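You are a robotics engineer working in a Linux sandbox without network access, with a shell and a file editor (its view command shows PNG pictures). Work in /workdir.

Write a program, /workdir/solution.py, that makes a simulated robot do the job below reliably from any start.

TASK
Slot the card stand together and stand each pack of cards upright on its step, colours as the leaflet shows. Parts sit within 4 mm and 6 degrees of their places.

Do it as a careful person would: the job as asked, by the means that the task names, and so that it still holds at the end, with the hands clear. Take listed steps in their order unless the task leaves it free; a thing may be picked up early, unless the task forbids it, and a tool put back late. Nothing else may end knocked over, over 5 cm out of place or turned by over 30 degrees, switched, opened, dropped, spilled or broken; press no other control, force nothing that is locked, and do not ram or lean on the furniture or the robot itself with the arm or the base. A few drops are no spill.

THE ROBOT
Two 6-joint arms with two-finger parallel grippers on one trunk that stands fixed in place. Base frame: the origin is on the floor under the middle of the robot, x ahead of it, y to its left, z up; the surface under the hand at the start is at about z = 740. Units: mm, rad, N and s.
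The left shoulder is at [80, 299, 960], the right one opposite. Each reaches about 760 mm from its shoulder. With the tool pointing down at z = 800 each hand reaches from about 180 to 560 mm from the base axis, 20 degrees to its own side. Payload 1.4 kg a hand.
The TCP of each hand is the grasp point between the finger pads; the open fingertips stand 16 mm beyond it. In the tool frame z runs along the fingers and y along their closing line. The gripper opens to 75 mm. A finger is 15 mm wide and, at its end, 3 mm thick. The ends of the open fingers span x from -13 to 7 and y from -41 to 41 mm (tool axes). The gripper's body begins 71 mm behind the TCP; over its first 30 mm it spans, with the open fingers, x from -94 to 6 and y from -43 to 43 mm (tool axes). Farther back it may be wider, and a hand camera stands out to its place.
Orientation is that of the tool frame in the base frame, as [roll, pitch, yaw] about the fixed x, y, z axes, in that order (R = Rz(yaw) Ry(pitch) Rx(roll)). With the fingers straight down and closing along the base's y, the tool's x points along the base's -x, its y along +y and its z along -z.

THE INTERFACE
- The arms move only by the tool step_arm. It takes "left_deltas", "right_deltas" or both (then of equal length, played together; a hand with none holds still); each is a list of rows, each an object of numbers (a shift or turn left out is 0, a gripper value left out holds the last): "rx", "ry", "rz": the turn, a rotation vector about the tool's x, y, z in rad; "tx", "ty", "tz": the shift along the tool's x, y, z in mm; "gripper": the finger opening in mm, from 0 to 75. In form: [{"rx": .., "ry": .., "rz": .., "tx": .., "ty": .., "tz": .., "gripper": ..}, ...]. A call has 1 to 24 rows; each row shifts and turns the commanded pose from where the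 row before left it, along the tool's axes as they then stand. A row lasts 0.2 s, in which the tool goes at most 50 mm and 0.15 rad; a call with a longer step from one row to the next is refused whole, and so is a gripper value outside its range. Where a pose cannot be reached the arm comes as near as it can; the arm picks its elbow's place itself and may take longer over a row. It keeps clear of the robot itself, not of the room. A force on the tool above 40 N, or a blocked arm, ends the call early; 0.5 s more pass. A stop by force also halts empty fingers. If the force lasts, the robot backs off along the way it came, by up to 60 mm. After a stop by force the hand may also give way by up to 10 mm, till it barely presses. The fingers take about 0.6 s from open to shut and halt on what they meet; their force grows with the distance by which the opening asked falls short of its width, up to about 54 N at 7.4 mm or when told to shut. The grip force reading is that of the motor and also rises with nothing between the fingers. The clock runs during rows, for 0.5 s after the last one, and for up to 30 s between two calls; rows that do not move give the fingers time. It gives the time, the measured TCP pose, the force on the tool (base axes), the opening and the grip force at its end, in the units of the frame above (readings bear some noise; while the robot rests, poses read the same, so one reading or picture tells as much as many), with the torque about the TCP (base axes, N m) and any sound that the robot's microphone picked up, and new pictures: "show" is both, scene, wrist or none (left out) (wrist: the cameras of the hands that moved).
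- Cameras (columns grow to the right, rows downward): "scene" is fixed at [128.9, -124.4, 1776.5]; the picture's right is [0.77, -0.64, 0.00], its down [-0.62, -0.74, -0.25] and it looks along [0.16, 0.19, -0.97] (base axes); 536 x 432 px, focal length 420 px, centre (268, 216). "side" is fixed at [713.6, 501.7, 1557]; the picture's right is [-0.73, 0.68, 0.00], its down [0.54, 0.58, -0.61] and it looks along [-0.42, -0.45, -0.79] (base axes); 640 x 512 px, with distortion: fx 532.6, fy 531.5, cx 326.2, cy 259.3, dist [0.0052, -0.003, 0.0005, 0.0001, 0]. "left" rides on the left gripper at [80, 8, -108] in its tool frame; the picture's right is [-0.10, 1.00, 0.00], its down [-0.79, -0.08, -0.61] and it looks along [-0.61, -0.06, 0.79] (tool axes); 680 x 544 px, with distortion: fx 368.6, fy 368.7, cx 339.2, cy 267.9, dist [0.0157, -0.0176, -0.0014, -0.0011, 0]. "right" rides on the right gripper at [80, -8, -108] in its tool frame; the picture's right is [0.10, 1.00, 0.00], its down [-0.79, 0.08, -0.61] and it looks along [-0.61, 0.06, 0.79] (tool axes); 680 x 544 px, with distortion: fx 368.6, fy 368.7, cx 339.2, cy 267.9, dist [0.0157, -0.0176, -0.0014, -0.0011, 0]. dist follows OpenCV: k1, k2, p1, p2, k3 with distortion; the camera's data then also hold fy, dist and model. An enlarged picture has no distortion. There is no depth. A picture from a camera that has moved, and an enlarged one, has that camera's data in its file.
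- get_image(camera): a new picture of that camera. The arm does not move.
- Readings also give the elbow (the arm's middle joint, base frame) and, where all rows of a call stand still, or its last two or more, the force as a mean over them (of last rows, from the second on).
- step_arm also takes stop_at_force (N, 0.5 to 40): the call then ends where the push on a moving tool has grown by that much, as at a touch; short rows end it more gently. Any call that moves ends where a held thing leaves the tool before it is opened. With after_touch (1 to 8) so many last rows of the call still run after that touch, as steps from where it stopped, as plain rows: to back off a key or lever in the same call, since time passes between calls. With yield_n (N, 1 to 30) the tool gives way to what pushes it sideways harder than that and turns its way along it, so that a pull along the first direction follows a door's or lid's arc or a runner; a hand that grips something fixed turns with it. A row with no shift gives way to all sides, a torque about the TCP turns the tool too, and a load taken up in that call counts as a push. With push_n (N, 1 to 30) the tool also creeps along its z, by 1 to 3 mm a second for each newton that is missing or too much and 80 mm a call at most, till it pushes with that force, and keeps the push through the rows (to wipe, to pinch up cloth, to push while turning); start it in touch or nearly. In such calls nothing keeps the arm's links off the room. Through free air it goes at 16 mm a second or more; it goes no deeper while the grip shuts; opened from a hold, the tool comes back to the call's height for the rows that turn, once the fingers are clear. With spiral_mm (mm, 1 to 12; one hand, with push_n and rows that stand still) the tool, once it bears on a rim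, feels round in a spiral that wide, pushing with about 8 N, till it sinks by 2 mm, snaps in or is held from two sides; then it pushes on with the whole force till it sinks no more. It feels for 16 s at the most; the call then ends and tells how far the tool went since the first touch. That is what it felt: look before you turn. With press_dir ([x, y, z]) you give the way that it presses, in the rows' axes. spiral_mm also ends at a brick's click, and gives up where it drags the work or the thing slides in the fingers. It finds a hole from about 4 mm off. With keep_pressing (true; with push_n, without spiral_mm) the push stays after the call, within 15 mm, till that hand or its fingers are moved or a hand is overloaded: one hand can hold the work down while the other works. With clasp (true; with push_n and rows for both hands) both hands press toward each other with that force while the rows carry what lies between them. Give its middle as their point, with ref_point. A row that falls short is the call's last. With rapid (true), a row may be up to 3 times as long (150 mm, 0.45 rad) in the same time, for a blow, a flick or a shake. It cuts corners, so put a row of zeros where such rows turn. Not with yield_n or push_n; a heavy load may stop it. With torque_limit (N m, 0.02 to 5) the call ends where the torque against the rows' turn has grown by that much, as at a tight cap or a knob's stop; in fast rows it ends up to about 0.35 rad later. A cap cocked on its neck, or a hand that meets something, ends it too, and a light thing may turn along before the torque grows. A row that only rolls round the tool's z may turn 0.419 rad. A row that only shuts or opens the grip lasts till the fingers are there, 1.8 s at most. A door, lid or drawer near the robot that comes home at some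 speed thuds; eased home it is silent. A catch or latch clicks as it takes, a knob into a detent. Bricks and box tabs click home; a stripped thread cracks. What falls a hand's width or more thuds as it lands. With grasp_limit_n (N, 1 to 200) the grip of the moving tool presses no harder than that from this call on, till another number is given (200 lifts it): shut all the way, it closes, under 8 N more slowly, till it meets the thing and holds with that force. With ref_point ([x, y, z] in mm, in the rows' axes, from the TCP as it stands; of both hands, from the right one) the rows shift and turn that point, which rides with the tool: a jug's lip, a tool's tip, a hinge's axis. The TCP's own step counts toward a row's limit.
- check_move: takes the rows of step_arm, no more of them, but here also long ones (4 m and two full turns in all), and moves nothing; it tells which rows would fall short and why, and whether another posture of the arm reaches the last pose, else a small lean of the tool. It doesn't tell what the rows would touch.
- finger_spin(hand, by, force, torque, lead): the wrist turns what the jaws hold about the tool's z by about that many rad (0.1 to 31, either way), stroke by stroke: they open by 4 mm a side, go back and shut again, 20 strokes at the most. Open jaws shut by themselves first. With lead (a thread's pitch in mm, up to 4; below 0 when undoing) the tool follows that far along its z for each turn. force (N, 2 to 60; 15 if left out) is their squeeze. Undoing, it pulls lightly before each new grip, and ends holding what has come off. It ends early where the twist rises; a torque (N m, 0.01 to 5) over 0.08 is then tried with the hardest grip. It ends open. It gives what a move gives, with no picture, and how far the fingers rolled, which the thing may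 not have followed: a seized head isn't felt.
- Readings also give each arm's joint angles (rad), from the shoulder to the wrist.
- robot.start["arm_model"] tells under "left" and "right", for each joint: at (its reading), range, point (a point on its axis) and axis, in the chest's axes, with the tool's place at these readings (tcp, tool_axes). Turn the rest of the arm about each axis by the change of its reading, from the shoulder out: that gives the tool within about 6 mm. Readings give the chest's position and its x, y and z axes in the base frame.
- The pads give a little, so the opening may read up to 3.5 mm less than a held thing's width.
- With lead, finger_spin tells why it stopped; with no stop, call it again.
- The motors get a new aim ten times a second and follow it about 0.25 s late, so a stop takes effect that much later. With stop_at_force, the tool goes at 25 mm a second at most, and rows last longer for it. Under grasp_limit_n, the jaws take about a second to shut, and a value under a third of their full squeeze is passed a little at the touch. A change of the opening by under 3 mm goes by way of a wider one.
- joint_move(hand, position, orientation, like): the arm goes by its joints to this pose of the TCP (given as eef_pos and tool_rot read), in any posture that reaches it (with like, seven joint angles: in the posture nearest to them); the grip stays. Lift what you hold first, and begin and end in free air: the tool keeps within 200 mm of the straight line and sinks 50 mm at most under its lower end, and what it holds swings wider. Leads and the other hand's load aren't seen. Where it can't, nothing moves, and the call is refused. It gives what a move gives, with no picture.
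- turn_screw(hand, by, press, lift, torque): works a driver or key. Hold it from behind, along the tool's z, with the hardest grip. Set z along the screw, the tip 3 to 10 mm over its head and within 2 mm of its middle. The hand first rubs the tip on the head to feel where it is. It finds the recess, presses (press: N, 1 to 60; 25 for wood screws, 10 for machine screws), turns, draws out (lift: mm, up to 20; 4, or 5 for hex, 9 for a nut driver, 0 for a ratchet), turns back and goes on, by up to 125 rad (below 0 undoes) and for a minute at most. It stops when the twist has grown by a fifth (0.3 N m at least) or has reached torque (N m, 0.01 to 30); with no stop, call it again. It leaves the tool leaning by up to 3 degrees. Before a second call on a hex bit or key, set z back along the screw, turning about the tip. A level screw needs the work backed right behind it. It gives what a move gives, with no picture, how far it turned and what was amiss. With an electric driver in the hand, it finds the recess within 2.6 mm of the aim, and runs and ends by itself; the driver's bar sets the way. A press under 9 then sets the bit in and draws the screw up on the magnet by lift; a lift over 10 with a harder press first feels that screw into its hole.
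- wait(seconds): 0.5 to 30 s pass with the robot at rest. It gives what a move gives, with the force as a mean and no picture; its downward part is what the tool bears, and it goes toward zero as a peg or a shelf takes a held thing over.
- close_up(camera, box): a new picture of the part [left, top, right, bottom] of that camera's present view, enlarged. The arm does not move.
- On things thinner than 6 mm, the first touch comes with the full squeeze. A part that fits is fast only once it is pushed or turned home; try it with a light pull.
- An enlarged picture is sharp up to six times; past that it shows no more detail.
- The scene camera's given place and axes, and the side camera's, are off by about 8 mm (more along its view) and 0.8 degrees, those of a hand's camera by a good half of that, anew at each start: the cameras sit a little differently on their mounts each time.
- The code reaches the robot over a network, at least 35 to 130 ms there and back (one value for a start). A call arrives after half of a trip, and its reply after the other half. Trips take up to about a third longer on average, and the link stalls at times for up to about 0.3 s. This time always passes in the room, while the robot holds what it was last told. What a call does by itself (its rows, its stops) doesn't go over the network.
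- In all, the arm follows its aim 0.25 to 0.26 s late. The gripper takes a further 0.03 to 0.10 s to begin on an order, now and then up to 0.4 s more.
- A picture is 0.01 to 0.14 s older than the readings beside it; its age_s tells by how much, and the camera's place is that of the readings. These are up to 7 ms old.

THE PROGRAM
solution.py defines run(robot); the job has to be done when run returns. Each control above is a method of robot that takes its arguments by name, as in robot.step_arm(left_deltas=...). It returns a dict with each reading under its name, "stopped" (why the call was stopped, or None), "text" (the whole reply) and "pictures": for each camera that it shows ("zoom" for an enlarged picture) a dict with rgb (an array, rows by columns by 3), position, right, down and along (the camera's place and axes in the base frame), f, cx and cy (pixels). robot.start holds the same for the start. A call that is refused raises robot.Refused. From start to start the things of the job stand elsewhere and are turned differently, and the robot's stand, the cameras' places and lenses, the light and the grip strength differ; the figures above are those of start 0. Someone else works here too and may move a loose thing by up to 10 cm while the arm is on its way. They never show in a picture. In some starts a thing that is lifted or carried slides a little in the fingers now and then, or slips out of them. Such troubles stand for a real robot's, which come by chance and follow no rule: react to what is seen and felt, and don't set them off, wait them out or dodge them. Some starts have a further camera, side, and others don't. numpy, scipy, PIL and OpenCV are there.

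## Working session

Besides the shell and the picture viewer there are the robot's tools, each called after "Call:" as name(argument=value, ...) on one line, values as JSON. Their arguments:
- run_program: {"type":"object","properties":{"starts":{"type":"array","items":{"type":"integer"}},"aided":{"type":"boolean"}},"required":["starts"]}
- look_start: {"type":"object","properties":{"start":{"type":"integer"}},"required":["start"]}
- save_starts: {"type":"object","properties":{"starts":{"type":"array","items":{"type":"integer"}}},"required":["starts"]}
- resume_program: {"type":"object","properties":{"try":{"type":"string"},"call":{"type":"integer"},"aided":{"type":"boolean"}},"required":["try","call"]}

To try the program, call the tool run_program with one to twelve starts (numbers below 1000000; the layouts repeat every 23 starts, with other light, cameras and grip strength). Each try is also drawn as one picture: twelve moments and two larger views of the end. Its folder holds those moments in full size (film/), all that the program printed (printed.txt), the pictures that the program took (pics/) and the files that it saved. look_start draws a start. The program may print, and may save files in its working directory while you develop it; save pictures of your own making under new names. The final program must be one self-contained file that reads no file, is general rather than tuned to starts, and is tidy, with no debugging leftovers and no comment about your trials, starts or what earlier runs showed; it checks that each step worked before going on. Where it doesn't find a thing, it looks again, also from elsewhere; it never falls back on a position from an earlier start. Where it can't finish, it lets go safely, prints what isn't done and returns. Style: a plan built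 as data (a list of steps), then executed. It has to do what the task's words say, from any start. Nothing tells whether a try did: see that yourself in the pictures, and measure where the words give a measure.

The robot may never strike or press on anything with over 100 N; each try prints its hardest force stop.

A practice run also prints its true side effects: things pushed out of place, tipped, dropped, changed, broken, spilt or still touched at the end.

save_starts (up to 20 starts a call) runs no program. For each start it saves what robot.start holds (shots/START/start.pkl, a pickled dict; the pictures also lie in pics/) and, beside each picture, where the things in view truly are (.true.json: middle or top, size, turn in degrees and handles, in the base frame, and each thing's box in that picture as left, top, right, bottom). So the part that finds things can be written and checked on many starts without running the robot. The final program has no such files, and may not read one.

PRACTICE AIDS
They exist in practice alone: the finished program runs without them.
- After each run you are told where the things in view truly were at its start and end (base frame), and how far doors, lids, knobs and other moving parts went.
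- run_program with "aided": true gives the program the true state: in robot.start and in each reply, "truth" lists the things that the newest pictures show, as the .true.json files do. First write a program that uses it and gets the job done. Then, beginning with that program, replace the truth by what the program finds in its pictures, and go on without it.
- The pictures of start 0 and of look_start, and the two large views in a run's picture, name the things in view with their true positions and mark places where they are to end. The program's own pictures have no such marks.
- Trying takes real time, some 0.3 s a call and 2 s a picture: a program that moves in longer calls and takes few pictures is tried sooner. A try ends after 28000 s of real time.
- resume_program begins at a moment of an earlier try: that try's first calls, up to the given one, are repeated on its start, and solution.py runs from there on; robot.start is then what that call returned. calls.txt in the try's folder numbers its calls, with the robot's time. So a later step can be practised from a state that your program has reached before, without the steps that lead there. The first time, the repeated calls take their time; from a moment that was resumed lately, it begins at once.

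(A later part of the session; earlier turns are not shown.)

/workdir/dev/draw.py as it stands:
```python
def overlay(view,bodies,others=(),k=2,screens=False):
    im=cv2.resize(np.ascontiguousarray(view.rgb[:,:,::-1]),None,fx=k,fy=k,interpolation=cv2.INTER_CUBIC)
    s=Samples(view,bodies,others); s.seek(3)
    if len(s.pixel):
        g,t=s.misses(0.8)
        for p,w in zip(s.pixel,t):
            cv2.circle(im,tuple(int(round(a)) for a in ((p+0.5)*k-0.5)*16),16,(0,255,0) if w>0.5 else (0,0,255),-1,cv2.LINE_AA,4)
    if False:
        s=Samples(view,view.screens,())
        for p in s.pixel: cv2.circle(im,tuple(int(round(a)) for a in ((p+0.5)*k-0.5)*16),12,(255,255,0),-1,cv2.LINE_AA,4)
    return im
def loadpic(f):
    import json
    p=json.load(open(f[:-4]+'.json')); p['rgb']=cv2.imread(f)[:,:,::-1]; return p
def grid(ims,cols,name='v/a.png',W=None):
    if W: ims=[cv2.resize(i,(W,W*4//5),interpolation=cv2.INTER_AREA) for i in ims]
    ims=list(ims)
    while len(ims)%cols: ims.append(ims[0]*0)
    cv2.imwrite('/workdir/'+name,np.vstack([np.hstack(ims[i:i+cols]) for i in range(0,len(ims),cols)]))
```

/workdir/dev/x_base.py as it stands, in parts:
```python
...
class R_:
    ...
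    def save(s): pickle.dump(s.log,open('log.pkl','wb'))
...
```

```bash
cd /workdir && cat src/h_parts.py
```

```text
# ---------------------------------------------------------------- fetching a part and putting it in

# How each kind of part is handled. Spots are where the TCP may lie on it, yaws turn the fingers across it, and the
# hand comes from and goes "away". The way in lists offsets from its seat, each with the sideways miss allowed at its
# feet. From there it slides down against what guides it, and is pressed toward a last offset. With its feet below
# "mouth" it has entered, below "home" it is in.
Handling = namedtuple("Handling", "spots yaws away opening lift feet way_in slide pressed mouth home")
HANDLING = {
    CHEEK: Handling(spots=[(26, 0, 104), (42, 0, 127)], yaws=(0, np.pi), away=(-45, 0, 55), opening=44, lift=60,
                    feet=[(-46, 0, -12), (46, 0, -12)], way_in=[((0, 0, 52), 99), ((0, 0, 16), 0.9)],
                    slide=[(0, 0, 1)], pressed=(0, 0, -2), mouth=9, home=3),
    SLAT: Handling(spots=[(0, y, 52) for y in (0, -10, 10, -20, 20)], yaws=(-np.pi / 2, np.pi / 2), away=(0, 0, 74),
                   opening=26, lift=118, feet=[(0, -45, 0), (0, 45, 0)],
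                   way_in=[((-8, 0, 88), 99), ((-7, 0, 66), 3.5), ((-4, 0, 35), 1.4)],
                   slide=[(-3, 0, 21), (3, 0, 16), (2, 0, 1)], pressed=(0, 0, -2), mouth=11, home=4.5),
    PACK: Handling(spots=[(0, y, 75) for y in (0, -15, 15, -30, 30)], yaws=(-np.pi / 2, np.pi / 2), away=(0, 0, 56),
                   opening=35, lift=124, feet=[(0, -45, 0), (0, 45, 0)], way_in=[((-6, 0, 94), 99), ((-3, 0, 72), 2.2)],
                   slide=[(-3, 0, 45), (5, 0, 38), (4, 0, 14)], pressed=(1.5, 0, -2), mouth=25, home=7),
}
MOST_LEAN, STEADY_ELBOW = 8, 0.62


def thickness(part):
    return min(part.shape.high - part.shape.low)


def loosened(part):
    """The opening that just frees a part between its neighbours in the stand."""
    return thickness(part) + 6.5


def cheek_seat(side):
    return shift(0, CHEEK_APART * side, 0)


def slat_seat(step):
    return shift(*notch(step)) @ shift(z=-NOTCH_DEPTH)


def pack_seat(step):
    return shift(*notch(step)) @ shift(STEP_RUN / 2, 0, STEP_RISE + NOTCH_DEPTH)


def within_reach(arm, frame, grasp, most=25, pivot=0.0):
    """The tool pose for a grasp, leaned toward the robot about a height on the part as far as the arm is too short.

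    The elbow stays a little bent if it can, since a straight arm moves unsteadily.
    """
    tools = np.array([frame @ shift(z=pivot) @ rot_y(-lean * DEG) @ shift(z=-pivot) @ grasp
                      for lean in np.arange(0, most + 0.1, 0.5)])
    postures = backward(arm.side, tools @ inverse(arm.correction(arm.posture(tools[0]))))
    return tools[np.argmax(np.minimum(leeway(postures), 0.06) + 0.1 * np.minimum(postures[:, 2], STEADY_ELBOW))]


def way_to(arm, part, grasp):
    """Tool poses clear of a part, just over it and astride it."""
    overs = [part.pose @ shift(*np.multiply(HANDLING[part.shape].away, share)) for share in (1.0, 0.7)]
    return [*(within_reach(arm, over, grasp, pivot=grasp[2, 3] - 16) for over in overs),
            within_reach(arm, part.pose, grasp, MOST_LEAN)]


def way_out(arm, part, grasp):
    """Tool poses that draw a part up out of its holder."""
    return [within_reach(arm, part.pose @ shift(z=height), grasp) for height in (14, 32, HANDLING[part.shape].lift)]


def over_seat(arm, seat, grasp, offset):
    """The tool pose that holds a part at an offset from its seat; the higher it is, the more it may lean."""
    return within_reach(arm, seat @ shift(*offset), grasp, np.interp(offset[2], (0, 35, 70), (2, 7, 20)))


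def choose_grasp(bench, arm, part, seat):
    """The handiest grasp with which the arm can both draw the part from its tray and put it into its seat."""
    handling = HANDLING[part.shape]
    options = list(product(enumerate(handling.spots), handling.yaws, range(-15, 66, 5)))
    grasps = np.array([shift(*spot) @ rot_z(yaw) @ DOWN @ rot_y(-tilt * DEG) for (_, spot), yaw, tilt in options])
    slack = arm.slack(np.array([seat, seat @ shift(z=40)])[:, None] @ grasps).min(0)
    costs = [0.6 * index + abs(tilt - 15) / 12 for (index, _), _, tilt in options] + 12 * np.maximum(0.35 - slack, 0)
    gaps = room(spread(seat @ grasps, hand_shape(thickness(part), pitch=3).studs), bench.stand)
    costs += np.interp(gaps, (1.0, 1.6, 5.0), (30, 1, 0))
    stations = [(0, 0, 0), *dict(handling.way_in), handling.slide[0]]
    obstacles, best = FIXTURES + bench.things(part), (30, None)
    for index in np.argsort(costs):
        grasp, cost = grasps[index], costs[index]
        if cost > best[0]:
            break
        at_tray = way_to(arm, part, grasp) + way_out(arm, part, grasp)
        at_stand = [over_seat(arm, seat, grasp, offset) for offset in stations]
        leans = [np.linalg.norm(turn_vector(inverse(part.pose @ grasp) @ tool)) / DEG for tool in at_tray]
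        reach = min(leeway(arm.posture(tool)) for tool in at_tray + at_stand)
        palm = [Body("palm", shape, part.pose @ grasp) for shape in (hand_shape(0, False), LINKS[5])]
        if (reach > -0.03 and room(part.studs(), palm) > 8
                and arm.room(at_tray + at_stand, obstacles, thickness(part) + 2).min() > 0.2):
            free = min(12, *arm.room(at_tray, obstacles, handling.opening),
                       *arm.room(at_stand, obstacles, loosened(part)))
            cost += 25 * max(0.1 - reach, 0) + (12 - free) / 8 + 0.4 * leans[2] + 0.1 * max(leans) + 10 * (free < 0.2)
            if cost < best[0]:
                best = (cost, grasp)
                best += (index, reach, free, leans, [arm.posture(t)[2] for t in at_tray + at_stand], arm.room(at_tray, obstacles, handling.opening), arm.room(at_stand, obstacles, loosened(part)))  #D
    if best[1] is None:
        raise Trouble(f"the {arm.name} hand has no grasp for the {part.name}")
    log('  grasp', options[best[2]], 'slack %.2f reach %.2f cost %.1f' % (slack[best[2]], best[3], best[0]), 'free', round(best[4], 1))  #D
    if gaps[best[2]] < 5 and part.shape is not PACK: log('  rooms gap', part.name, options[best[2]], round(gaps[best[2]], 1))  #D
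    if min(best[6]) < 0.66: log('  leans', np.round(best[5], 1), 'elbows', np.round(best[6], 2))  #D
    if best[4] < 1.6: log('  rooms', part.name, np.round(best[7], 1), np.round(best[8], 1))  #D
    return best[1]


def take_hold(bench, arm, group, part, opening):
    """Come down astride a part that stands in a group, by eye, and shut the fingers on it."""
    arm.travel(way_to(arm, part, arm.grasp)[0], bench.obstacles(arm), opening)
    bench.locate(arm, group, part)
    arm.settle(way_to(arm, part, arm.grasp)[1], within=min((opening - thickness(part)) / 3.5, 4.0))
    bench.locate(arm, group, part)
    astride = way_to(arm, part, arm.grasp)[2]
    arm.settle(astride, within=3.5, tries=2)
    arm.grip(0)
    log('  gripped', arm.opening, 'q', arm.joints)  #D
    if not -3.5 < arm.opening - thickness(part) < 2:
        arm.let_go(opening)
        raise Trouble(f"the fingers missed the {part.name}")
    part.pose = astride @ inverse(arm.grasp)
    group.remove(part)
    arm.take(part)


def fetch(bench, arm, part, seat):
    """Draw a part up out of its tray."""
    arm.grasp = choose_grasp(bench, arm, part, bench.base.pose @ seat)
    take_hold(bench, arm, bench.holders[part][0], part, HANDLING[part.shape].opening)
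    for tool, stride in zip(way_out(arm, part, arm.grasp), (2.0, 3.0, 8.0)):
        arm.glide(tool, stride)


def offsets(bench, part, seat):
    """How far each of a part's two feet is from its place in the stand."""
    feet = np.array(HANDLING[part.shape].feet)
    return carry(inverse(bench.base.pose @ seat) @ part.pose, feet) - feet


def watch(bench, arm, part, seat, mm=2.0, degrees=1.0):
    """Tell from the other hand's camera how a part stands to its seat; it may have slid down in the fingers."""
    helper = bench.other(arm)
    bodies = [body for body in bench.stand if body is not part]
    low = part.shape.studs[part.shape.studs[:, 2] < 95]
    marks = BASE.studs if part.shape is CHEEK else carry(seat @ shift(-15, 0, -45), low)
    view = helper.look(np.r_[carry(part.pose, low), carry(bench.base.pose, marks)], 8 + 2 * mm)
    loose = [on_table(bodies, 1.5, 0.7), Play([part], shift(*part.middle()[:3, 3]), (mm, mm, 2 * mm), degrees)]
    sway = Play([view], bench.base.pose @ seat, 0.6, 0.25)
    if min(match([view], bodies + [part], loose, [sway], arm.bodies(), [bodies, [part]])) < FAIR_MATCH:
        raise Trouble(f"the {part.name} or the stand is not seen where it should be")
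    helper.saw_itself(view, sway.doubt)
    if arm.held:
        log('   hold moved', twist(inverse(arm.tool() @ arm.hold) @ part.pose) / SIX, 'base', bench.base.pose[:2, 3], round(yaw_of(bench.base.pose) / DEG, 2))  #D
        arm.take(part)
    log('  watch', twist(inverse(bench.base.pose @ seat) @ part.pose) / SIX, 'F', arm.force)  #D
    return offsets(bench, part, seat)


def is_seated(bench, part, seat):
    return np.abs(offsets(bench, part, seat)).max() < 10


def gauge(bench, helper, judged):
    """The shift and turn of some packs from their places, taking it that they stand on their steps."""
    bodies = [body for body in bench.stand if body not in judged] + judged
    packs = [pack for _, pack, _ in bench.jobs[PACK] if pack in bodies]
    put(packs, [bench.base.pose @ seat for _, _, seat in bench.jobs[PACK]])
    view, places = helper.look(studs_of(bodies)), [pack.middle() for pack in judged]
    leans = [Play([pack], pack.pose @ shift(z=15), (0.7, 1.5, 0.01), (0.001, 5, 0.5)) for pack in packs]
    loose = [Play([view], bench.base.pose, 2.0, 0.5), *leans]
    shares = match([view], bodies, loose, (), bench.other(helper).bodies(), list(zip(judged)))
    if min(shares) < FAIR_MATCH:
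        raise Trouble(f"no pack is seen standing on step {packs.index(judged[np.argmin(shares)]) + 1}")
    if len(judged) > 1: log('  inspect', np.array(shares), '\n', np.array([twist(inverse(place) @ pack.middle()) / SIX for place, pack in zip(places, judged)]))  #D
    else: log('  rests', twist(inverse(places[0]) @ judged[0].middle()) / SIX, np.array([twist(inverse(bench.base.pose @ pack_seat(k)) @ p.pose)[[1, 4]] / (1, DEG) for k, p in enumerate(packs)]).T.round(1).tolist())  #D
    return np.array([twist(inverse(place) @ pack.middle()) for place, pack in zip(places, judged)])


def rests_within(bench, arm, part, seat, sideways):
    """Whether a part that was just watched is home; a pack, which no slot guides, within so many mm sideways."""
    if np.abs(offsets(bench, part, seat)[:, 2]).max() > HANDLING[part.shape].home or not is_seated(bench, part, seat):
        return False
    if part.shape is not PACK:
        return True
    miss = gauge(bench, bench.other(arm), [part])[0, 1]
    if arm.held:
        arm.take(part)
    return abs(miss) < sideways


def post_helper(bench, arm, part, seat):
    """Put the other hand where its camera sees the held part go in, from the front."""
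    helper, seat = bench.other(arm), bench.base.pose @ seat
    ends = [(0, 0, 0), HANDLING[part.shape].way_in[0][0]]
    tools = [over_seat(arm, seat, inverse(arm.hold), offset) for offset in ends]
    points = np.concatenate([carry(tool @ arm.hold, part.shape.studs[part.shape.studs[:, 2] < 95]) for tool in tools])
    avoid = [body for tool in tools for body in arm.bodies(tool) + [Body("part", part.shape, tool @ arm.hold)]]
    bearing = yaw_of(seat) + np.pi - helper.side * 40 * DEG
    helper.travel(bench.viewpoint(helper, points, bearing, 32 * DEG, 340, avoid), bench.obstacles(helper), 75)
    bench.locate(helper, bench.stand)


def insert(bench, arm, part, seat):
    """Steer a held part into its seat by eye, and press it home."""
    handling, feet = HANDLING[part.shape], partial(watch, bench, arm, part, seat)

    def at(*offset):
        return over_seat(arm, bench.base.pose @ seat, inverse(arm.hold), offset)

    def steer(offset, allowed):
        for _ in range(5):
            arm.settle(at(*offset), within=max(1.6 * allowed, 2.2))
            miss = feet() - offset
            if np.abs(miss[:, :2]).max() < allowed and np.abs(miss[:, 2]).max() < 2 + allowed:
                return

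    def enters():
        steer(*handling.way_in[-1])
        for offset in handling.slide:
            arm.glide(at(*offset), 1.5)
        return feet()[:, 2].max() < handling.mouth

    def comes_home():
        for newtons, share in ((2.5, 0.5), (5.0, 0.7), (8.0, 1.0)):
            arm.press(at(*handling.pressed), newtons)
            if feet()[:, 2].max() < share * handling.home:
                return True
        return False

    if np.any(np.abs(offsets(bench, part, seat)) > (16, 16, handling.way_in[-1][0][2] + 4)):
        arm.travel(at(*handling.way_in[0][0]), bench.obstacles(arm))
        feet(5.0, 2.0)
        for offset, allowed in handling.way_in[1:-1]:
            steer(offset, allowed)
    if not is_seated(bench, part, seat) and not any(enters() and comes_home() for _ in range(6)):
        raise Trouble(f"the {part.name} does not go in")
    for sideways in (1.0, 1.2, 1.5, 1.9):
        if rests_within(bench, arm, part, seat, sideways):
            return
        arm.settle(at(0, 0, 5), tries=1)
        comes_home()


def release(arm, group):
    """Let go of the held part, which from now on belongs to a group, and draw the hand away."""
    part = arm.held
    group.append(part)
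    arm.let_go(loosened(part))
    arm.glide(way_to(arm, part, inverse(arm.hold))[0], 3.0)


def find_fallen(bench, arm, part, seat):
    """Look for a part that has slipped out: it can be taken up again from its holder or from its seat."""
    group, part.pose = min(bench.places(part, seat), key=lambda place: np.linalg.norm((place[1] - part.pose)[:2, 3]))
    bench.park(bench.other(arm))
    view = bench.look_over(arm, group, part)
    bench.park(arm)
    if match([view], [part], [on_table([part], 1.0, 0.5)], others=bench.things())[0] < FAIR_MATCH:
        raise Trouble(f"the {part.name} has slipped out and is neither in its holder nor in its seat")
    group.append(part)


def install(bench, shape, number):
    """Fetch a part, put it into its seat, let go and see that it stays there."""
    arm, part, seat = bench.jobs[shape][number]
    if bench.has_fallen(arm, part):
        find_fallen(bench, arm, part, seat)
    if part is not arm.held and part not in bench.stand:
        fetch(bench, arm, part, seat)
    post_helper(bench, arm, part, seat)
    for again, sideways in enumerate((2.1, 2.6, 3.5)):
        if again:
            take_hold(bench, arm, bench.stand, part, loosened(part))
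        if arm.held:
            insert(bench, arm, part, seat)
            release(arm, bench.stand)
        watch(bench, arm, part, seat)
        if rests_within(bench, arm, part, seat, sideways):
            if shape is not PACK:
                part.pose = bench.base.pose @ seat
            return
    raise Trouble(f"the {part.name} does not stay in its place")
```

```bash
cd /workdir && cat src/i_plan.py; cat dev/packs.py; ls runs | tail -30; ls runs/038_start138
```

```text
# ---------------------------------------------------------------- the plan

Step = namedtuple("Step", "words action arguments")


def get_bearings(bench):
    """Find the things, and teach each arm where its camera and its tool truly are."""
    bench.survey()
    for name in ("slat tray", "pack tray"):
        arm = bench.arm_beside(bench.groups[name])
        bench.fit_mount(arm)
        bench.overviews.append(bench.look_over(arm, bench.groups[name]))
        bench.look_over(arm, bench.stand)
        bench.park(arm)


def leaflet_views(bench, points):
    """Enlarged views of some points on the leaflet: from above, and then from each hand."""
    yield bench.scene.look(points, 30)
    for arm in bench.arms:
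        bench.park(bench.other(arm))
        arm.travel(bench.viewpoint(arm, points, np.pi - arm.side * 25 * DEG, 40 * DEG, 420), bench.obstacles(arm), 75)
        yield arm.look(points, 60)


def read_leaflet(bench, packs):
    """The packs in the order of the stripes in the leaflet's view from above, which runs from front to back."""
    sheet, tints = bench.groups["leaflet"][0].pose, np.array([bench.colour_of(pack) for pack in packs])
    tints = unit(tints - tints.mean(0))
    for view in leaflet_views(bench, carry(sheet, LEAFLET_STRIPES.reshape(-1, 3))):
        readings = []
        for height in range(-36, 45, 2):
            stripes = np.array([colour([view], row, ()) for row in carry(sheet @ shift(z=height), LEAFLET_STRIPES)])
            stripes -= stripes.mean(0)
            order = linear_sum_assignment(-stripes @ tints.T)[1]
            readings.append((np.sum(stripes * tints[order]), np.sum(unit(stripes) * tints[order], 1), order))
        _, likeness, order = max(readings, key=lambda reading: reading[0])
        log('  colours', likeness, order, 'height', 2 * np.argmax([r[0] for r in readings]) - 36, 'best', round(_), 'rival', round(max([0] + [r[0] for r in readings if np.any(r[2] != order)])))  #D
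        if likeness.min() > 0.9:
            return [packs[index] for index in order]
    raise Lost(bench.groups["leaflet"])


def sort_parts(bench):
    """Give every part its arm and its seat: the teal slat goes in front, the packs as the leaflet's colours run."""
    trays = [bench.groups["pack tray"], bench.groups["slat tray"]]
    packs, slats = read_leaflet(bench, trays[0][2:]), trays[1][2:]
    teal = min(slats, key=lambda slat: bench.colour_of(slat)[0])
    slats.sort(key=lambda slat: slat is not teal)
    arms = [bench.arm_beside(tray) for tray in trays]
    bench.jobs = {CHEEK: [(arm, tray[1], cheek_seat(arm.side)) for arm, tray in zip(arms, trays)],
                  SLAT: [(arms[1], slat, slat_seat(step)) for step, slat in enumerate(slats)],
                  PACK: [(arms[0], pack, pack_seat(step)) for step, pack in enumerate(packs)]}


def look_at_packs(bench, arm):
    """Look at the finished stand from the front. Gives each pack's shift and turn from its place."""
    points, bearing = studs_of(bench.stand), yaw_of(bench.base.pose) + np.pi - arm.side * 40 * DEG
    arm.travel(bench.viewpoint(arm, points, bearing, 32 * DEG, 370), bench.obstacles(arm), 75)
    bench.locate(arm, bench.stand)
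    return gauge(bench, arm, [pack for _, pack, _ in bench.jobs[PACK]])


def right_pack(bench, arm, step):
    """Push a pack that has tipped forward upright again, with the shut fingertips."""
    def at(x, z, hand):
        return bench.base.pose @ pack_seat(step) @ shift(x, 0, z) @ hand

    hands = np.array([rot_z(-arm.side * yaw * DEG) @ rot_y(-tilt * DEG) @ DOWN @ shift(z=-16)
                      for yaw, tilt in product((0, 15, 30), (45, 55))])
    hand = hands[np.argmax(np.minimum(arm.slack(at(-45, 110, hands)), 0.3))]
    arm.travel(at(-45, 110, hand), bench.obstacles(arm), 0)
    bench.locate(arm, bench.stand)
    arm.settle(at(-34, 79, hand), within=2.5)
    arm.glide(at(-12, 79, hand), 1.0)
    arm.glide(at(-45, 110, hand))
    bench.jobs[PACK][step][1].pose = bench.base.pose @ pack_seat(step)


def inspect(bench):
    """See that every pack stands upright in its place, and right any that has tipped."""
    helper = bench.other(bench.jobs[PACK][0][0])
    bench.park(bench.other(helper))
    for _ in range(6):
        errors = look_at_packs(bench, helper)
        if errors[:, 4].min() > -3.3 * DEG:
            break
        right_pack(bench, helper, errors[:, 4].argmin())
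    wrong = np.any(np.linalg.norm(errors.reshape(-1, 2, 3), axis=2) > (4, 6 * DEG), 1)
    if wrong.any():
        raise Trouble(f"the pack on step {wrong.argmax() + 1} is out of its place")


def make_plan():
    """The leaflet's steps in their order: the base, the cheeks, the slats and the packs, from the front to the back."""
    return [Step("find the things and read the leaflet", get_bearings, ()),
            Step("sort the parts", sort_parts, ()),
            Step("set out the base", set_out_base, ()),
            *[Step(f"slot in cheek {k + 1}", install, (CHEEK, k)) for k in range(2)],
            *[Step(f"slot in slat {k + 1}", install, (SLAT, k)) for k in range(6)],
            *[Step(f"stand its pack on step {k + 1}", install, (PACK, k)) for k in range(5)],
            Step("see that all is in place", inspect, ()),
            Step("draw the hands back", Bench.park, ())]


# ---------------------------------------------------------------- carrying out the plan

def back_off(bench, arm):
    """Raise a hand till it is clear of everything. A part comes along, unless it is in its seat."""
    if arm.held is bench.base:
        put_down(arm, standing(bench.base))
    for _, part, seat in bench.jobs[arm.held.shape] if arm.held else ():
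        if part is arm.held and is_seated(bench, part, seat):
            release(arm, bench.stand)
    if arm.shut and not arm.held:
        arm.let_go(arm.opening + 7)
    for _ in range(4):
        if arm.room(arm.tool(), bench.things() + bench.stand_ins()) < 15:
            arm.glide(within_reach(arm, shift(*arm.tool()[:3, 3]) @ shift(z=30), pose(arm.tool())))


def take_stock(bench, trouble):
    """Get clear after a trouble, and find again what has moved."""
    for arm in bench.arms:
        back_off(bench, arm)
    if isinstance(trouble, Lost):
        bench.find(trouble.group)
    elif isinstance(trouble, Slipped) and trouble.body is bench.base:
        bench.base.pose = standing(bench.base)
        bench.find(bench.stand)


def put_back(bench, arm):
    """Stand the held part in its holder again, feeling for the gap."""
    part, (tray, holder) = arm.held, bench.holders[arm.held]
    home, across = tray[0].pose @ holder, np.eye(3)[np.argmin(part.shape.high - part.shape.low)]

    def at(aside, height):
        return within_reach(arm, home @ shift(*aside * across) @ shift(z=height), inverse(arm.hold))

    arm.travel(at(0, HANDLING[part.shape].lift), bench.obstacles(arm))
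    for aside in (0, 2, -2, 4, -4, 6, -6):
        arm.settle(at(aside, 34), within=2.0, tries=2)
        arm.glide(at(aside, 0))
        log('  put back', aside, twist(inverse(home) @ part.pose) / SIX, arm.force)  #D
        if part.pose[2, 3] < home[2, 3] + 9:
            break
    release(arm, tray)


def stand_down(bench):
    """Give up safely: nothing stays in the hands, and they are drawn back."""
    for arm in bench.arms:
        back_off(bench, arm)
        if arm.held:
            put_back(bench, arm)
    bench.park()


def carry_out(robot, bench, step):
    """Do a step, and try it again after a trouble. Gives the last trouble if it cannot be done."""
    trouble, bench.just_found = None, []
    for _ in range(6):
        try:
            if trouble:
                take_stock(bench, trouble)
            step.action(bench, *step.arguments)
            return None
        except (Trouble, robot.Refused) as new:
            log('TROUBLE', new)  #D
            print(f"While trying to {step.words}: {new}")
            trouble = new
    return trouble


def run(robot):
    bench, plan = Bench(robot), make_plan()
    for index, step in enumerate(plan):
        log('STEP', step.words)  #D
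        trouble = carry_out(robot, bench, step)
        if trouble:
            carry_out(robot, bench, Step("let go", stand_down, ()))
            print(f"Stopped because {trouble}. Not done: {'; '.join(rest.words for rest in plan[index:])}.")
            log('NOT DONE', trouble)  #D
            return
    print("The stand is slotted together and every pack stands on its step.")
import sys,glob,re,numpy as np
np.set_printoptions(precision=1,suppress=True,linewidth=200)
def nums(l): return np.array([float(x) for x in re.findall(r'\[([^\]]*)\]',l)[1].split()])
R=[]
for d in sorted(sum([glob.glob('/workdir/runs/%s*'%a) for a in sys.argv[1:]],[])):
    try: s=open(d+'/log.txt').read()
    except: continue
    if ' inspect ' not in s: continue
    ins=[np.array([[float(x) for x in l.strip(' []').split()] for l in p.split('\n')[1:6]]) for p in s.split(' inspect ')[1:]]
    rows=[]
    for k,p in enumerate(s.split('STEP stand its')[1:]):
        L=[l for l in p.split('\n') if ' rests ' in l]; W=[l for l in p.split('\n') if ' watch ' in l]
        rows.append((nums(L[0])[1],nums(L[-2])[1],nums(L[-1])[1],nums(W[-1])[1],ins[-1][k,1],len(L),ins[0][k,4],nums(L[-1])[4]))
    rows=np.array(rows); R+=list(rows); print(d[-12:],'pre',rows[:,1],'post',rows[:,2],'insp',rows[:,4],'lean',rows[:,6],rows[:,7],len(ins))
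R=np.array(R); np.set_printoptions(precision=2); print('mean',R.mean(0),'sd',R.std(0)); 
for k in (1,2,3): print(k,(R[:,4]-R[:,k]).mean().round(2),(R[:,4]-R[:,k]).std().round(2))
print(np.linalg.lstsq(np.c_[R[:,2],R[:,3],R[:,0]*0+1],R[:,4],rcond=None)[:2])
035_start120
035_start121
035_start125
035_start126
035_start128
035_start130
035_start132
035_start134
035_start137
036_start116
036_start118
036_start120
037_start138
037_start140
037_start143
037_start145
037_start146
037_start147
037_start150
037_start152
037_start154
037_start156
037_start158
037_start159
038_start107
038_start109
038_start134
038_start138
038_start145
038_start150
calls.txt
film
film.png
log.txt
ov
pics
printed.txt
solution.py
```

```bash
cd /workdir && cat runs/038_start138/printed.txt | tail -20; tail -40 runs/038_start138/log.txt; cat dev/build.py; cat dev/dbg.py
```

```text
The stand is slotted together and every pack stands on its step.
[546 1220s 1096s]    settle right 0.98 sag [  1.1   -2.05  25.02 -13.55  11.54   0.27]
[548 1224s 1104s]    shot 160 [0.86] [879 752 168 150]
[548 1224s 1104s]    hold moved [-1.78  1.68  1.23  0.09 -0.02  0.48] base [357.75  58.91] -0.39
[548 1224s 1104s]   watch [-0.23  3.19  0.9   0.22  0.04  0.36] F [-0.3 -1.   2.2]
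[549 1224s 1106s]    shot 161 [0.9] [163 146]
[549 1224s 1106s]   rests [ 0.42 -0.39  0.   -0.    0.2   0.16] [[-1.2, -0.9, -1.8, -2.3, -0.4], [-0.3, -0.6, -8.3, -0.8, 0.2]]
[556 1236s 1120s]    shot 162 [0.93] [880 814 210 203]
[556 1236s 1120s]   watch [-1.07 -2.64 -0.33 -0.02 -1.21 -0.2 ] F [-3.7 -2.7 -2.6]
[557 1236s 1122s]    shot 163 [0.94] [216 203]
[557 1236s 1122s]   rests [-1.36  0.18 -0.02  0.   -1.26 -0.02] [[1.0, 1.2, 0.7, 0.3, 0.2], [-0.1, -0.4, -8.0, -0.5, -1.3]]
[557 1236s 1122s] STEP see that all is in place
[557 1236s 1122s]    travel right via 0 checks 0 ends [27.04 60.  ] goal [-0.86 -0.26  1.82  1.15 -0.14 -0.31] 32
[558 1242s 1124s]    viewpoint left 140 32 370 0
[558 1242s 1124s]    travel left via 0 checks 0 ends [60. 60.] goal [-0.64 -0.67  2.14  1.11  0.   -0.08] 32
[560 1244s 1126s]    shot 164 [0.86] [804 689]
[560 1244s 1126s]    located left moved [ 1.64  4.55 -0.52  0.68  0.34  0.05] prior [3.48 2.91 2.62 0.66 0.74 0.67] [0.86]
[561 1244s 1128s]    shot 165 [0.98] [156 156 141 138 127 126 138 137 128 127]
[561 1244s 1128s]   inspect [1.   0.98 0.99 0.99 0.99] 
 [[-0.24 -0.65 -0.   -0.   -0.16 -0.06]
 [-1.18 -0.6  -0.01 -0.   -1.16 -0.06]
 [-4.76 -1.9  -0.33 -0.01 -8.51 -0.22]
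 [-1.3  -1.85 -0.01 -0.   -1.61  0.12]
 [-1.87 -2.05 -0.04 -0.   -2.69  0.08]]
[561 1244s 1128s]    travel left via 0 checks 0 ends [60.   34.87] goal [-1.02 -0.03  1.94  0.79 -0.67 -0.87] 32
[563 1247s 1131s]    shot 166 [0.95] [627 594]
[563 1247s 1131s]    located left moved [ 2.3   0.81 -1.02  0.27  0.14  0.1 ] prior [5.41 4.86 3.97 1.06 1.04 1.08] [0.95]
[565 1255s 1134s]    settle left 1.91 sag [-7.15  9.15 -2.52 -3.26 -4.21 -2.54]
[567 1265s 1139s]    viewpoint left 140 32 370 0
[567 1265s 1139s]    travel left via 0 checks 0 ends [40.64 60.  ] goal [-0.66 -0.68  2.14  1.11 -0.02 -0.1 ] 32
[569 1267s 1141s]    shot 167 [0.9] [787 706]
[569 1267s 1141s]    located left moved [ 0.48 -0.62 -0.35 -0.02 -0.03  0.05] prior [2.77 2.58 2.32 0.53 0.53 0.58] [0.9]
[570 1267s 1143s]    shot 168 [0.94] [166 166 148 143 147 138 133 133 132 130]
[570 1267s 1143s]   inspect [1.   0.97 0.94 1.   0.98] 
 [[-0.34 -0.61  0.   -0.   -0.23 -0.04]
 [-1.14 -0.7  -0.01 -0.   -1.31 -0.05]
 [-0.51 -0.78 -0.01 -0.   -1.27  0.  ]
 [-1.23 -1.89 -0.03 -0.   -1.74  0.08]
 [-1.91 -2.18 -0.04  0.01 -2.72  0.09]]
[570 1267s 1143s] STEP draw the hands back
[570 1267s 1143s]    travel left via 0 checks 0 ends [60. 60.] goal [ 0.64 -0.25  1.85  1.25  0.01  0.11] 32
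# build.py [final | extra files...]
import sys,glob,re
src=''.join(open(f).read() for f in sorted(glob.glob('/workdir/src/*.py')))
if sys.argv[1:]==['final']:
    src=''.join(l for l in src.splitlines(True) if not l.rstrip().endswith('#D'))
else:
    src+=open('/workdir/dev/draw.py').read()+open('/workdir/dev/dbg.py').read()+''.join(open(f).read() for f in sys.argv[1:])
    src+='''
_run = run
def run(robot):
    try: _run(Spy(robot))
    except Exception: log(traceback.format_exc()); raise
'''
compile(src,'solution.py','exec')
open('/workdir/solution.py','w').write(src); print(len(src.splitlines()),'lines')


# ---- debugging aids
import pickle, time, os, traceback
np.set_printoptions(precision=2, suppress=True, linewidth=220)
SIX = np.array([1, 1, 1, DEG, DEG, DEG])
DBG = dict(n=0, calls=0, t0=time.time(), sim=0, truth=None)
def log(*a):
    with open('log.txt', 'a') as f: print('[%d %ds %ds]' % (DBG['calls'], DBG['sim'], time.time() - DBG['t0']), *a, file=f)
def shot(views, bodies, others, *a):
    for v in views:
        DBG['n'] += 1
        os.makedirs('ov', exist_ok=True)
        cv2.imwrite('ov/%03d.jpg' % DBG['n'], overlay(v, bodies, others, k=1.5))
    log('   shot', DBG['n'], *a)
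class Spy:
    def __init__(s, r): s.r = r; s.start = r.start; s.Refused = r.Refused
    def __getattr__(s, k):
        if k.startswith('__') or k == 'r': raise AttributeError(k)
        def f(**kw):
            r = getattr(s.r, k)(**kw); DBG['calls'] += 1; DBG['sim'] = r.get('time_s', DBG['sim'])
            for t in r.get('truth') or []:
                if 'centre' in t and not any(w in t['name'] for w in ('plain', 'cheek')):
                    now = np.r_[t['centre'], t.get('yaw', 0)]; was = DBG.setdefault(t['name'], now)
                    if np.abs(now - was).max() > 2.5 and ('tray' in t['name'] or 'base' in t['name']):
                        log('TRUE move', t['name'], was, now); DBG[t['name']] = now
            odd = [l for l in r['text'].split('\n') if not l.startswith(('left_', 'right_', 'chest', 'time_s', 'left joints', 'right joints'))]
            if k == 'step_arm' and odd: log('   TEXT', odd)
            return r
        return f
    def __getstate__(s): return {}
```

```bash
cd /workdir && grep -n -B25 -A12 TROUBLE runs/038_start145/log.txt | cut -c1-220 | head -120; cat runs/038*/printed.txt | grep -v "^The stand"
```

```text
151-[130 279s 253s]    settle left 1.47 sag [-0.66  3.85 10.64 -5.75 -1.29 -0.54]
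152-[131 279s 254s]    shot 45 [0.87] [572 498 344 327]
153-[131 279s 254s]    hold moved [-0.14  0.19 -0.1  -0.07  0.04 -0.02] base [359.68 -99.87] -0.24
154-[131 279s 254s]   watch [-0.35 -0.53 14.75 -0.06 -0.03  0.  ] F [-0.7  1.2 -1.2]
155-[133 282s 258s]    shot 46 [0.88] [584 514 309 286]
156-[133 282s 258s]    hold moved [ 0.31  0.46 -0.06  0.19 -0.    0.07] base [359.68 -99.96] -0.27
157-[133 282s 258s]   watch [-0.1   0.23  2.12  0.3   0.08  0.03] F [ 1.5 -1.8  0.2]
158-[135 286s 263s]    shot 47 [0.88] [586 513 310 295]
159-[135 286s 263s]    hold moved [ 0.34  0.07  0.87 -0.18  0.13 -0.02] base [ 359.62 -100.01] -0.26
160-[135 286s 263s]   watch [-0.17  0.34  0.16  0.12 -0.02  0.05] F [-2.1  2.1  0.7]
161-[142 297s 271s]    shot 48 [0.85] [584 499 322 301]
162-[142 297s 271s]   watch [-0.32  0.21  0.19  0.01  0.06  0.09] F [-0.7  1.3 -0.3]
163-[142 297s 271s] STEP slot in slat 1
164-[142 297s 271s]   grasp ((0, (0, 0, 52)), -1.5707963267948966, 15) slack 0.48 reach 0.46 cost 0.6 free 7.2
165-[142 297s 271s]    travel left via 1 checks 2 ends [33.96 26.8 ] goal [-0.58  0.29  1.89  0.78  0.2   0.91] 32
166-[144 301s 275s]    shot 49 [0.91] [692 633 119 113]
167-[144 301s 275s]    located left moved [-0.73  0.44  0.58  0.1  -0.15 -0.01] prior [6.29 6.38 5.04 1.41 1.37 1.03] [0.91 0.95]
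168-[146 308s 278s]    settle left 2.47 sag [-1.84  5.39  0.46 -0.42 -0.75  1.09]
169-[147 308s 279s]    shot 50 [0.9] [686 616 136 122]
170-[147 308s 279s]    located left moved [ 1.19  1.17 -0.67 -0.14 -0.22 -0.12] prior [3.86 3.86 2.86 0.66 0.69 0.73] [0.9 0.9]
171-[149 317s 284s]    settle left 1.55 sag [-1.9   3.37  4.08 -2.96 -1.88 -1.77]
172-[150 319s 285s]   gripped 5.2 q [-0.59  0.43  2.03  0.5   0.19  0.9 ]
173-[153 326s 290s]    viewpoint right 220 32 340 0
174-[153 326s 290s]    travel right via 0 checks 0 ends [60. 60.] goal [ 0.71 -0.84  2.39  1.    0.    0.06] 32
175-[154 327s 291s]    TEXT ["right hand out of reach, approached as far as the arm can: row 2 (row 2: the arm would meet the robot's body; short by 7.0 mm and 0.017 rad)"]
176:[154 327s 291s] TROUBLE the right arm did not get there: out of reach
177-[154 327s 291s]    viewpoint right 220 32 340 0
178-[154 327s 291s]    travel right via 0 checks 0 ends [60. 60.] goal [ 0.71 -0.84  2.39  1.    0.    0.06] 32
179-[156 328s 294s]    shot 51 [0.87] [441 383]
180-[156 328s 294s]    located right moved [-0.63 -1.76 -1.37 -0.27 -0.5  -0.  ] prior [4.82 3.97 3.34 0.85 0.98 0.85] [0.87]
181-[156 328s 294s]    travel left via 1 checks 24 ends [44.64 31.93] goal [-1.05  0.68  1.2   1.01  0.12  0.52] 32
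182-[158 332s 298s]    shot 52 [0.88] [508 447 166 165]
183-[158 332s 298s]    hold moved [ 2.6   1.94 -2.05  0.08 -0.33  0.56] base [ 359.1  -100.27] -0.07
184-[158 332s 298s]   watch [-3.49  7.09 90.66  0.11 -0.94  0.36] F [-1.9  1.5 -0.9]
185-[160 339s 302s]    settle left 2.94 sag [-1.09 11.23  3.06 -1.88 -0.66 -0.43]
186-[161 339s 304s]    shot 53 [0.88] [450 394 197 193]
187-[161 339s 304s]    hold moved [-1.28 -1.19 -0.38 -0.13  0.22 -0.13] base [ 359.03 -100.65] -0.09
188-[161 339s 304s]   watch [-8.15 -0.52 62.95  0.1   0.43 -0.16] F [ 0.3  0.  -0.9]
While trying to slot in slat 1: the right arm did not get there: out of reach
```

```bash
cd /workdir && python3 -c "
from PIL import Image
ims=[Image.open('runs/038_start138/ov/%d.jpg'%k) for k in (161,163)]
print([i.size for i in ims])
W=sum(i.size[0] for i in ims);H=max(i.size[1] for i in ims)
o=Image.new('RGB',(W,H));x=0
for i in ims:o.paste(i,(x,0));x+=i.size[0]
o.save('v/m1.png')"; cat src/c_vision.py
```

```text
[(1020, 818), (1020, 818)]


# ---------------------------------------------------------------- fitting shapes to pictures

CLEAR_MATCH, SURE_MATCH, GOOD_MATCH, FAIR_MATCH = 0.84, 0.72, 0.64, 0.48


class View:
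    """An undistorted picture with the pose of its camera. Riders are bodies in the camera's frame that block it."""
    BINS = 8

    def __init__(self, picture):
        self.rgb = np.ascontiguousarray(picture["rgb"], np.uint8)
        self.focal = np.array([picture["f"], picture.get("fy", picture["f"])], float)
        self.centre = np.array([picture["cx"], picture["cy"]], float) - 0.5
        if picture.get("dist") is not None:
            lens = np.array([[self.focal[0], 0, self.centre[0]], [0, self.focal[1], self.centre[1]], [0, 0, 1]])
            self.rgb = cv2.undistort(self.rgb, lens, np.array(picture["dist"], float))
        axes = np.column_stack([picture["right"], picture["down"], picture["along"]])
        self.given = pose(Rotation.from_matrix(axes).as_matrix(), picture["position"])
        self.pose = self.given.copy()
        self.size = np.array(self.rgb.shape[1::-1])
        self.tone = 70 * np.log(cv2.GaussianBlur(self.rgb.astype(np.float32), (0, 0), 0.6) + 25)
        self.riders = []
        self.maps = {}

    def project(self, points):
        local = carry(inverse(self.pose), points)
        return self.centre + self.focal * local[..., :2] / np.maximum(local[..., 2:], 1.0)

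    def inside(self, pixels, border=4):
        return np.all((pixels > border) & (pixels < self.size - 1 - border), -1)

    def shows(self, points, bodies):
        """The indices of those points that lie in the picture and that none of the bodies hides."""
        local = carry(inverse(self.pose), points)
        keep = np.flatnonzero(self.inside(self.project(points)) & (local[:, 2] > 20))
        for body in self.riders:
            keep = keep[~body.hides(np.zeros(3), local[keep])]
        for body in bodies:
            keep = keep[~body.hides(self.pose[:3, 3], points[keep])]
        return keep

    def slopes(self, points):
        """How the points' pixels move as the points move."""
        local = carry(inverse(self.pose), points)
        slope = np.zeros((len(points), 2, 3))
        slope[:, 0, 0], slope[:, 1, 1] = self.focal[0], self.focal[1]
        slope[:, :, 2] = -self.focal * local[:, :2] / local[:, 2:]
        return slope / local[:, 2, None, None] @ self.pose[:3, :3].T

    def read(self, image, pixels):
        flat = pixels.reshape(len(pixels), -1, 2).astype(np.float32)
        values = cv2.remap(image, flat[..., 0], flat[..., 1], cv2.INTER_LINEAR, borderMode=cv2.BORDER_REPLICATE)
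        return values.reshape(*pixels.shape[:-1], 3).astype(np.float32)

    def edge_maps(self, blur):
        """For each edge direction, how near each pixel is to a clear edge that runs that way, up to 100."""
        if 0 not in self.maps:
            smooth = cv2.GaussianBlur(self.tone, (0, 0), 0.8)
            across, down = cv2.Sobel(smooth, cv2.CV_32F, 1, 0) / 8, cv2.Sobel(smooth, cv2.CV_32F, 0, 1) / 8
            uu, vv, uv = (across * across).sum(2), (down * down).sum(2), (across * down).sum(2)
            power, self.maps[0] = uu + vv + 1e-6, []
            for angle in np.linspace(0, 2 * np.pi, self.BINS, endpoint=False, dtype=np.float32):
                agreement = np.clip(((uu - vv) * np.cos(angle) + 2 * uv * np.sin(angle)) / power, 0, 1)
                self.maps[0].append(np.round(100 * power / (power + 10) * agreement ** 3).astype(np.uint8))
        if blur not in self.maps:
            disc = cv2.getStructuringElement(cv2.MORPH_ELLIPSE, (2 * blur - 1,) * 2)
            wide = [cv2.GaussianBlur(cv2.dilate(m, disc), (0, 0), 0.6 * blur) for m in self.maps[0]]
            self.maps[blur] = np.stack([(m - 0.6 * cv2.blur(m, (8 * blur + 9,) * 2)).astype(np.int8) for m in wide])
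        return self.maps[blur]


class Samples:
    """Points on those edges of some bodies that a view shows."""

    def __init__(self, view, bodies, others=(), spacing=5.0):
        eye = view.pose[:3, 3]
        points, ways, owners, printed = [], [], [], []
        for index, body in enumerate(bodies):
            edges = body.shape.edges
            sight = unit(carry(inverse(body.pose), eye) - (edges[:, 0] + edges[:, 1]) / 2)
            flat = ~edges[:, 3].any(1)
            facing = np.einsum("ekj,ej->ek", edges[:, 2:], sight).max(1) > np.where(flat, 0.3, 0.02)
            start, end = carry(body.pose, edges[:, 0]), carry(body.pose, edges[:, 1])
            length = np.minimum(np.linalg.norm(view.project(end) - view.project(start), axis=1), 900)
            count = np.where(facing & (length > 4), np.ceil((length / spacing) ** 0.9), 0).astype(int)
            edge = np.repeat(np.arange(len(edges)), count)
            share = (np.arange(count.sum()) - np.repeat(np.cumsum(count) - count, count) + 1) / (count[edge] + 1)
            points.append(start[edge] + (end - start)[edge] * share[:, None])
            ways.append(unit(end - start)[edge])
            owners.append(np.full(len(edge), index))
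            printed.append(flat[edge])
        points = np.concatenate(points)
        keep = view.shows(points, (*bodies, *others))
        self.view, self.bodies = view, bodies
        self.owner, self.printed = np.concatenate(owners)[keep], np.concatenate(printed)[keep]
        points, ways = points[keep], np.concatenate(ways)[keep]
        self.pixel = view.project(points)
        self.along = unit(view.project(points + 0.1 * ways) - self.pixel)
        self.normal = self.along[:, ::-1] * (1, -1)
        self.bins = np.round(np.arctan2(*self.normal.T[::-1]) / np.pi * View.BINS).astype(int) % View.BINS
        back = np.array([inverse(body.pose) for body in bodies])[self.owner]
        self.local = np.einsum("nij,nj->ni", back[:, :3, :3], points) + back[:, :3, 3]
        self.offset = self.strength = np.zeros((0, 4))

    def points(self):
        frames = np.array([body.pose for body in self.bodies])[self.owner]
        return np.einsum("nij,nj->ni", frames[:, :3, :3], self.local) + frames[:, :3, 3]

    def slopes(self, plays):
        """How the samples' pixels move with the six numbers of each play."""
        points = self.points()
        slope = self.view.slopes(points)
        blocks = []
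        for play in plays:
            sign = np.array([body in play.members for body in self.bodies], float) - (self.view in play.members)
            axes = play.frame[:3, :3]
            swing = np.cross(axes.T[None], (points - play.frame[:3, 3])[:, None]).transpose(0, 2, 1)
            blocks.append(np.concatenate([slope @ axes, slope @ swing], 2) * sign[self.owner, None, None] * play.sigma)
        return np.concatenate(blocks, 2)

    def seek(self, reach):
        """Find the clearest steps in colour, or light lines, across each sample, up to reach pixels from it."""
        def change(level):
            line = np.maximum(level[:, 2:-2] - np.maximum(level[:, :-4], level[:, 4:]), 0)
            return np.linalg.norm(np.where(self.printed[:, None, None], line, level[:, 3:-1] - level[:, 1:-3]), axis=2)

        if not len(self.pixel):
            return
        steps = np.arange(-reach - 3, reach + 4)
        grid = (self.pixel[:, None, None] + steps[None, :, None, None] * self.normal[:, None, None]
                + np.array([-1.5, 0, 1.5])[None, None, :, None] * self.along[:, None, None])
        tone = self.view.read(self.view.tone, grid).mean(2)
        contrast, step = change(tone)[:, 1:-1] / 2, change(np.exp(tone / 70))
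        before, here, after = step[:, :-2], step[:, 1:-1], step[:, 2:]
        strength = np.where((here > before) & (here >= after), contrast ** 3 / (contrast ** 3 + 25), 0)
        offset = steps[3:-3] + np.clip(0.5 * (before - after) / np.minimum(before - 2 * here + after, -1e-6), -1, 1)
        best = np.argsort(-strength * (1 - 0.4 * np.abs(offset) / reach), 1)[:, :4]
        self.offset, self.strength = np.take_along_axis(offset, best, 1), np.take_along_axis(strength, best, 1)

    def misses(self, width):
        """Each sample's distance in pixels to its likeliest edge, and the trust put in that edge."""
        gap = self.offset - np.sum((self.view.project(self.points()) - self.pixel) * self.normal, 1)[:, None]
        like = self.strength * np.exp(-0.5 * (gap / width) ** 2)
        total = like.sum(1) + 1e-12
        return (like * gap).sum(1) / total, total / (total + 0.25)


class Play:
    """Bodies or views that may move as one, by about so many mm and degrees along the axes of a frame."""

    def __init__(self, members, frame, mm, degrees):
        self.members, self.frame = list(members), untwist(twist(frame))
        self.sigma = np.r_[np.broadcast_to(mm, 3), np.broadcast_to(degrees, 3) * DEG]
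        self.used = np.zeros(6)
        self.doubt = self.sigma.copy()

    def move(self, amount):
        self.used += amount
        change = self.frame @ untwist(amount * self.sigma) @ inverse(self.frame)
        for member in self.members:
            member.pose = change @ member.pose


def sweep(view, bodies, places, yaws, count=4):
    """Try the bodies, as one, at every place and yaw on the table. Gives the likeliest moves, the best first."""
    home = inverse(shift(*bodies[0].pose[:2, 3]) @ rot_z(yaw_of(bodies[0].pose)))
    middle, maps, scores = places.mean(0), view.edge_maps(3), []
    offsets = ((places - middle) @ view.pose[:3, :3]).astype(np.float32)
    for yaw in yaws:
        samples = Samples(view, [Body(b.name, b.shape, shift(*middle) @ rot_z(yaw) @ home @ b.pose) for b in bodies])
        pick = RANDOM.permutation(len(samples.pixel))[:160]
        x, y, z = carry(inverse(view.pose), samples.points()[pick]).astype(np.float32).T[:, None] + offsets.T[..., None]
        columns, rows = [np.clip(np.float32(c + 0.5) + np.float32(f) * along / z, 0, n - 1).astype(np.int32)
                         for along, c, f, n in zip((x, y), view.centre, view.focal, view.size)]
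        scores.append(maps[samples.bins[pick], rows, columns].sum(1) / max(len(pick), 40))
    scores, moves = np.array(scores), []
    for _ in range(count):
        turned, placed = np.unravel_index(scores.argmax(), scores.shape)
        moves.append(shift(*places[placed]) @ rot_z(yaws[turned]) @ home)
        scores[np.ix_(np.abs(yaws - yaws[turned]) < 0.2, np.linalg.norm(places - places[placed], axis=1) < 20)] = -1
    return moves


def search(views, bodies, play, others=(), scale=1.0):
    """Move a play, by up to some multiple of its size, to where the bodies' edges best meet those in the views."""
    sets = []
    for view in views:
        samples = Samples(view, bodies, others, 7.0)
        pick = RANDOM.permutation(len(samples.pixel))[:450]
        if len(pick) > 10:
            sets.append((view, samples.pixel[pick], samples.bins[pick], scale * samples.slopes([play])[pick]))
    if not sets:
        return
    slopes = np.concatenate([entry[3] for entry in sets]).reshape(-1, 6)
    power, axes = np.linalg.eigh(2 * slopes.T @ slopes / len(slopes))
    pixels_per_sigma = np.sqrt(np.maximum(power, 1e-9))

    def score(amounts, blur):
        total = 0
        for view, pixel, bins, slope in sets:
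            at = (pixel.ravel() + 0.5 + amounts @ slope.reshape(-1, 6).T).astype(np.int32)
            total = total + view.edge_maps(blur)[bins, np.clip(at[:, 1::2], 0, view.size[1] - 1),
                                                 np.clip(at[:, ::2], 0, view.size[0] - 1)].sum(1)
        return 2 * total / len(slopes) - 0.3 * np.sum(amounts ** 2, 1)

    def distinct(amounts, scores, apart, count):
        left, chosen = amounts[np.argsort(-scores)[:600]], []
        while len(left) and len(chosen) < count:
            chosen.append(left[0])
            left = left[np.linalg.norm((left - left[0]) @ axes * pixels_per_sigma, axis=1) > apart]
        return np.array(chosen)

    blurs = [b for b in (8, 4) if b < pixels_per_sigma.max() / 3] + [2]
    amounts = np.r_[np.zeros((1, 6)), RANDOM.normal(size=(4000, 6)) * RANDOM.uniform(0.4, 1.3, (4000, 1))]
    best = distinct(amounts, score(amounts, blurs[0]), 1.5 * blurs[0], 16)
    for blur in blurs:
        for size in (0.8, 0.6, 0.4, 0.3):
            stride = np.minimum(size * blur / pixels_per_sigma, 0.5)
            tries = best[:, None] + RANDOM.normal(size=(len(best), 40, 6)) * stride @ axes.T
            tries[:, 0] = best
            scores = score(tries.reshape(-1, 6), blur).reshape(len(best), -1)
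            best, top = tries[np.arange(len(best)), scores.argmax(1)], scores.max(1)
        best = distinct(best, top, 0.7 * blur, 8)
    play.move(scale * best[0])


def fit(views, bodies, plays, others=(), widths=(2.5, 1.2, 0.7)):
    """Draw the bodies' edges onto the edges in the views. Gives each body's samples in all and those that match."""
    count = 6 * len(plays)
    for width in widths:
        sets = [Samples(view, bodies, others) for view in views]
        for samples in sets:
            samples.seek(int(2.5 * width + 2))
        slopes = np.concatenate([np.einsum("ni,nij->nj", s.normal, s.slopes(plays)) for s in sets])
        for narrowing in (1.0, 1.0, 0.85, 0.85, 0.7, 0.7):
            gap, trust = np.concatenate([samples.misses(width * narrowing) for samples in sets], 1)
            weighted = slopes.T * trust / (0.6 + 0.6 * width) ** 2
            firmness = weighted @ slopes + np.eye(count)
            step = np.linalg.solve(firmness, weighted @ gap - np.concatenate([play.used for play in plays]))
            for play, amount in zip(plays, step.reshape(-1, 6)):
                play.move(1.3 * amount)
    for play, doubt in zip(plays, np.sqrt(np.diag(np.linalg.inv(firmness))).reshape(-1, 6)):
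        play.doubt = doubt * play.sigma
    owner = np.concatenate([samples.owner for samples in sets])
    met = np.concatenate([samples.misses(0.8)[1] > 0.5 for samples in sets])
    return {body: np.array([np.sum(owner == k), np.sum(met[owner == k])]) for k, body in enumerate(bodies)}


def match(views, bodies, loose, tight=(), others=(), judged=None, least=40):
    """Search over the loose plays, then fit all plays; widen the search while the result is poor.

    Gives the share of matching edge samples for each of the judged sets of bodies, out of a least number.
    """
    movers, plays = [*views, *bodies], [*loose, *tight]
    home, results = poses(movers), []
    for scale in (1.0, 0.6, 1.6, 2.5):
        put(movers, home)
        for play in plays:
            play.used = np.zeros(6)
        for play in loose:
            sought = [body for body in bodies if body in play.members] or bodies
            for narrowing in (1.0, 0.3):
                search(views, sought, play, [*others, *(b for b in bodies if b not in sought)], scale * narrowing)
        counts = fit(views, bodies, plays, others)
        totals = [sum(counts[body] for body in group) for group in judged or [bodies]]
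        shares = [matched / max(samples, least) for samples, matched in totals]
        results.append((shares, poses(movers)))
        if min(shares) > SURE_MATCH:
            break
    shares, frames = max(results, key=lambda result: sum(result[0]))
    put(movers, frames)
    shot(views, bodies, others, np.array([min(r[0]) for r in results]), np.ravel(totals))  #D
    return shares


def colour(views, points, bodies):
    """The middling colour of those points that the views show, as its difference from grey."""
    seen = [view.read(view.tone, view.project(points[shown]))
            for view in views for shown in [view.shows(points, bodies)] if len(shown)]
    tone = np.median(np.concatenate(seen), 0) if seen else np.zeros(3)
    return tone - tone.mean()
```

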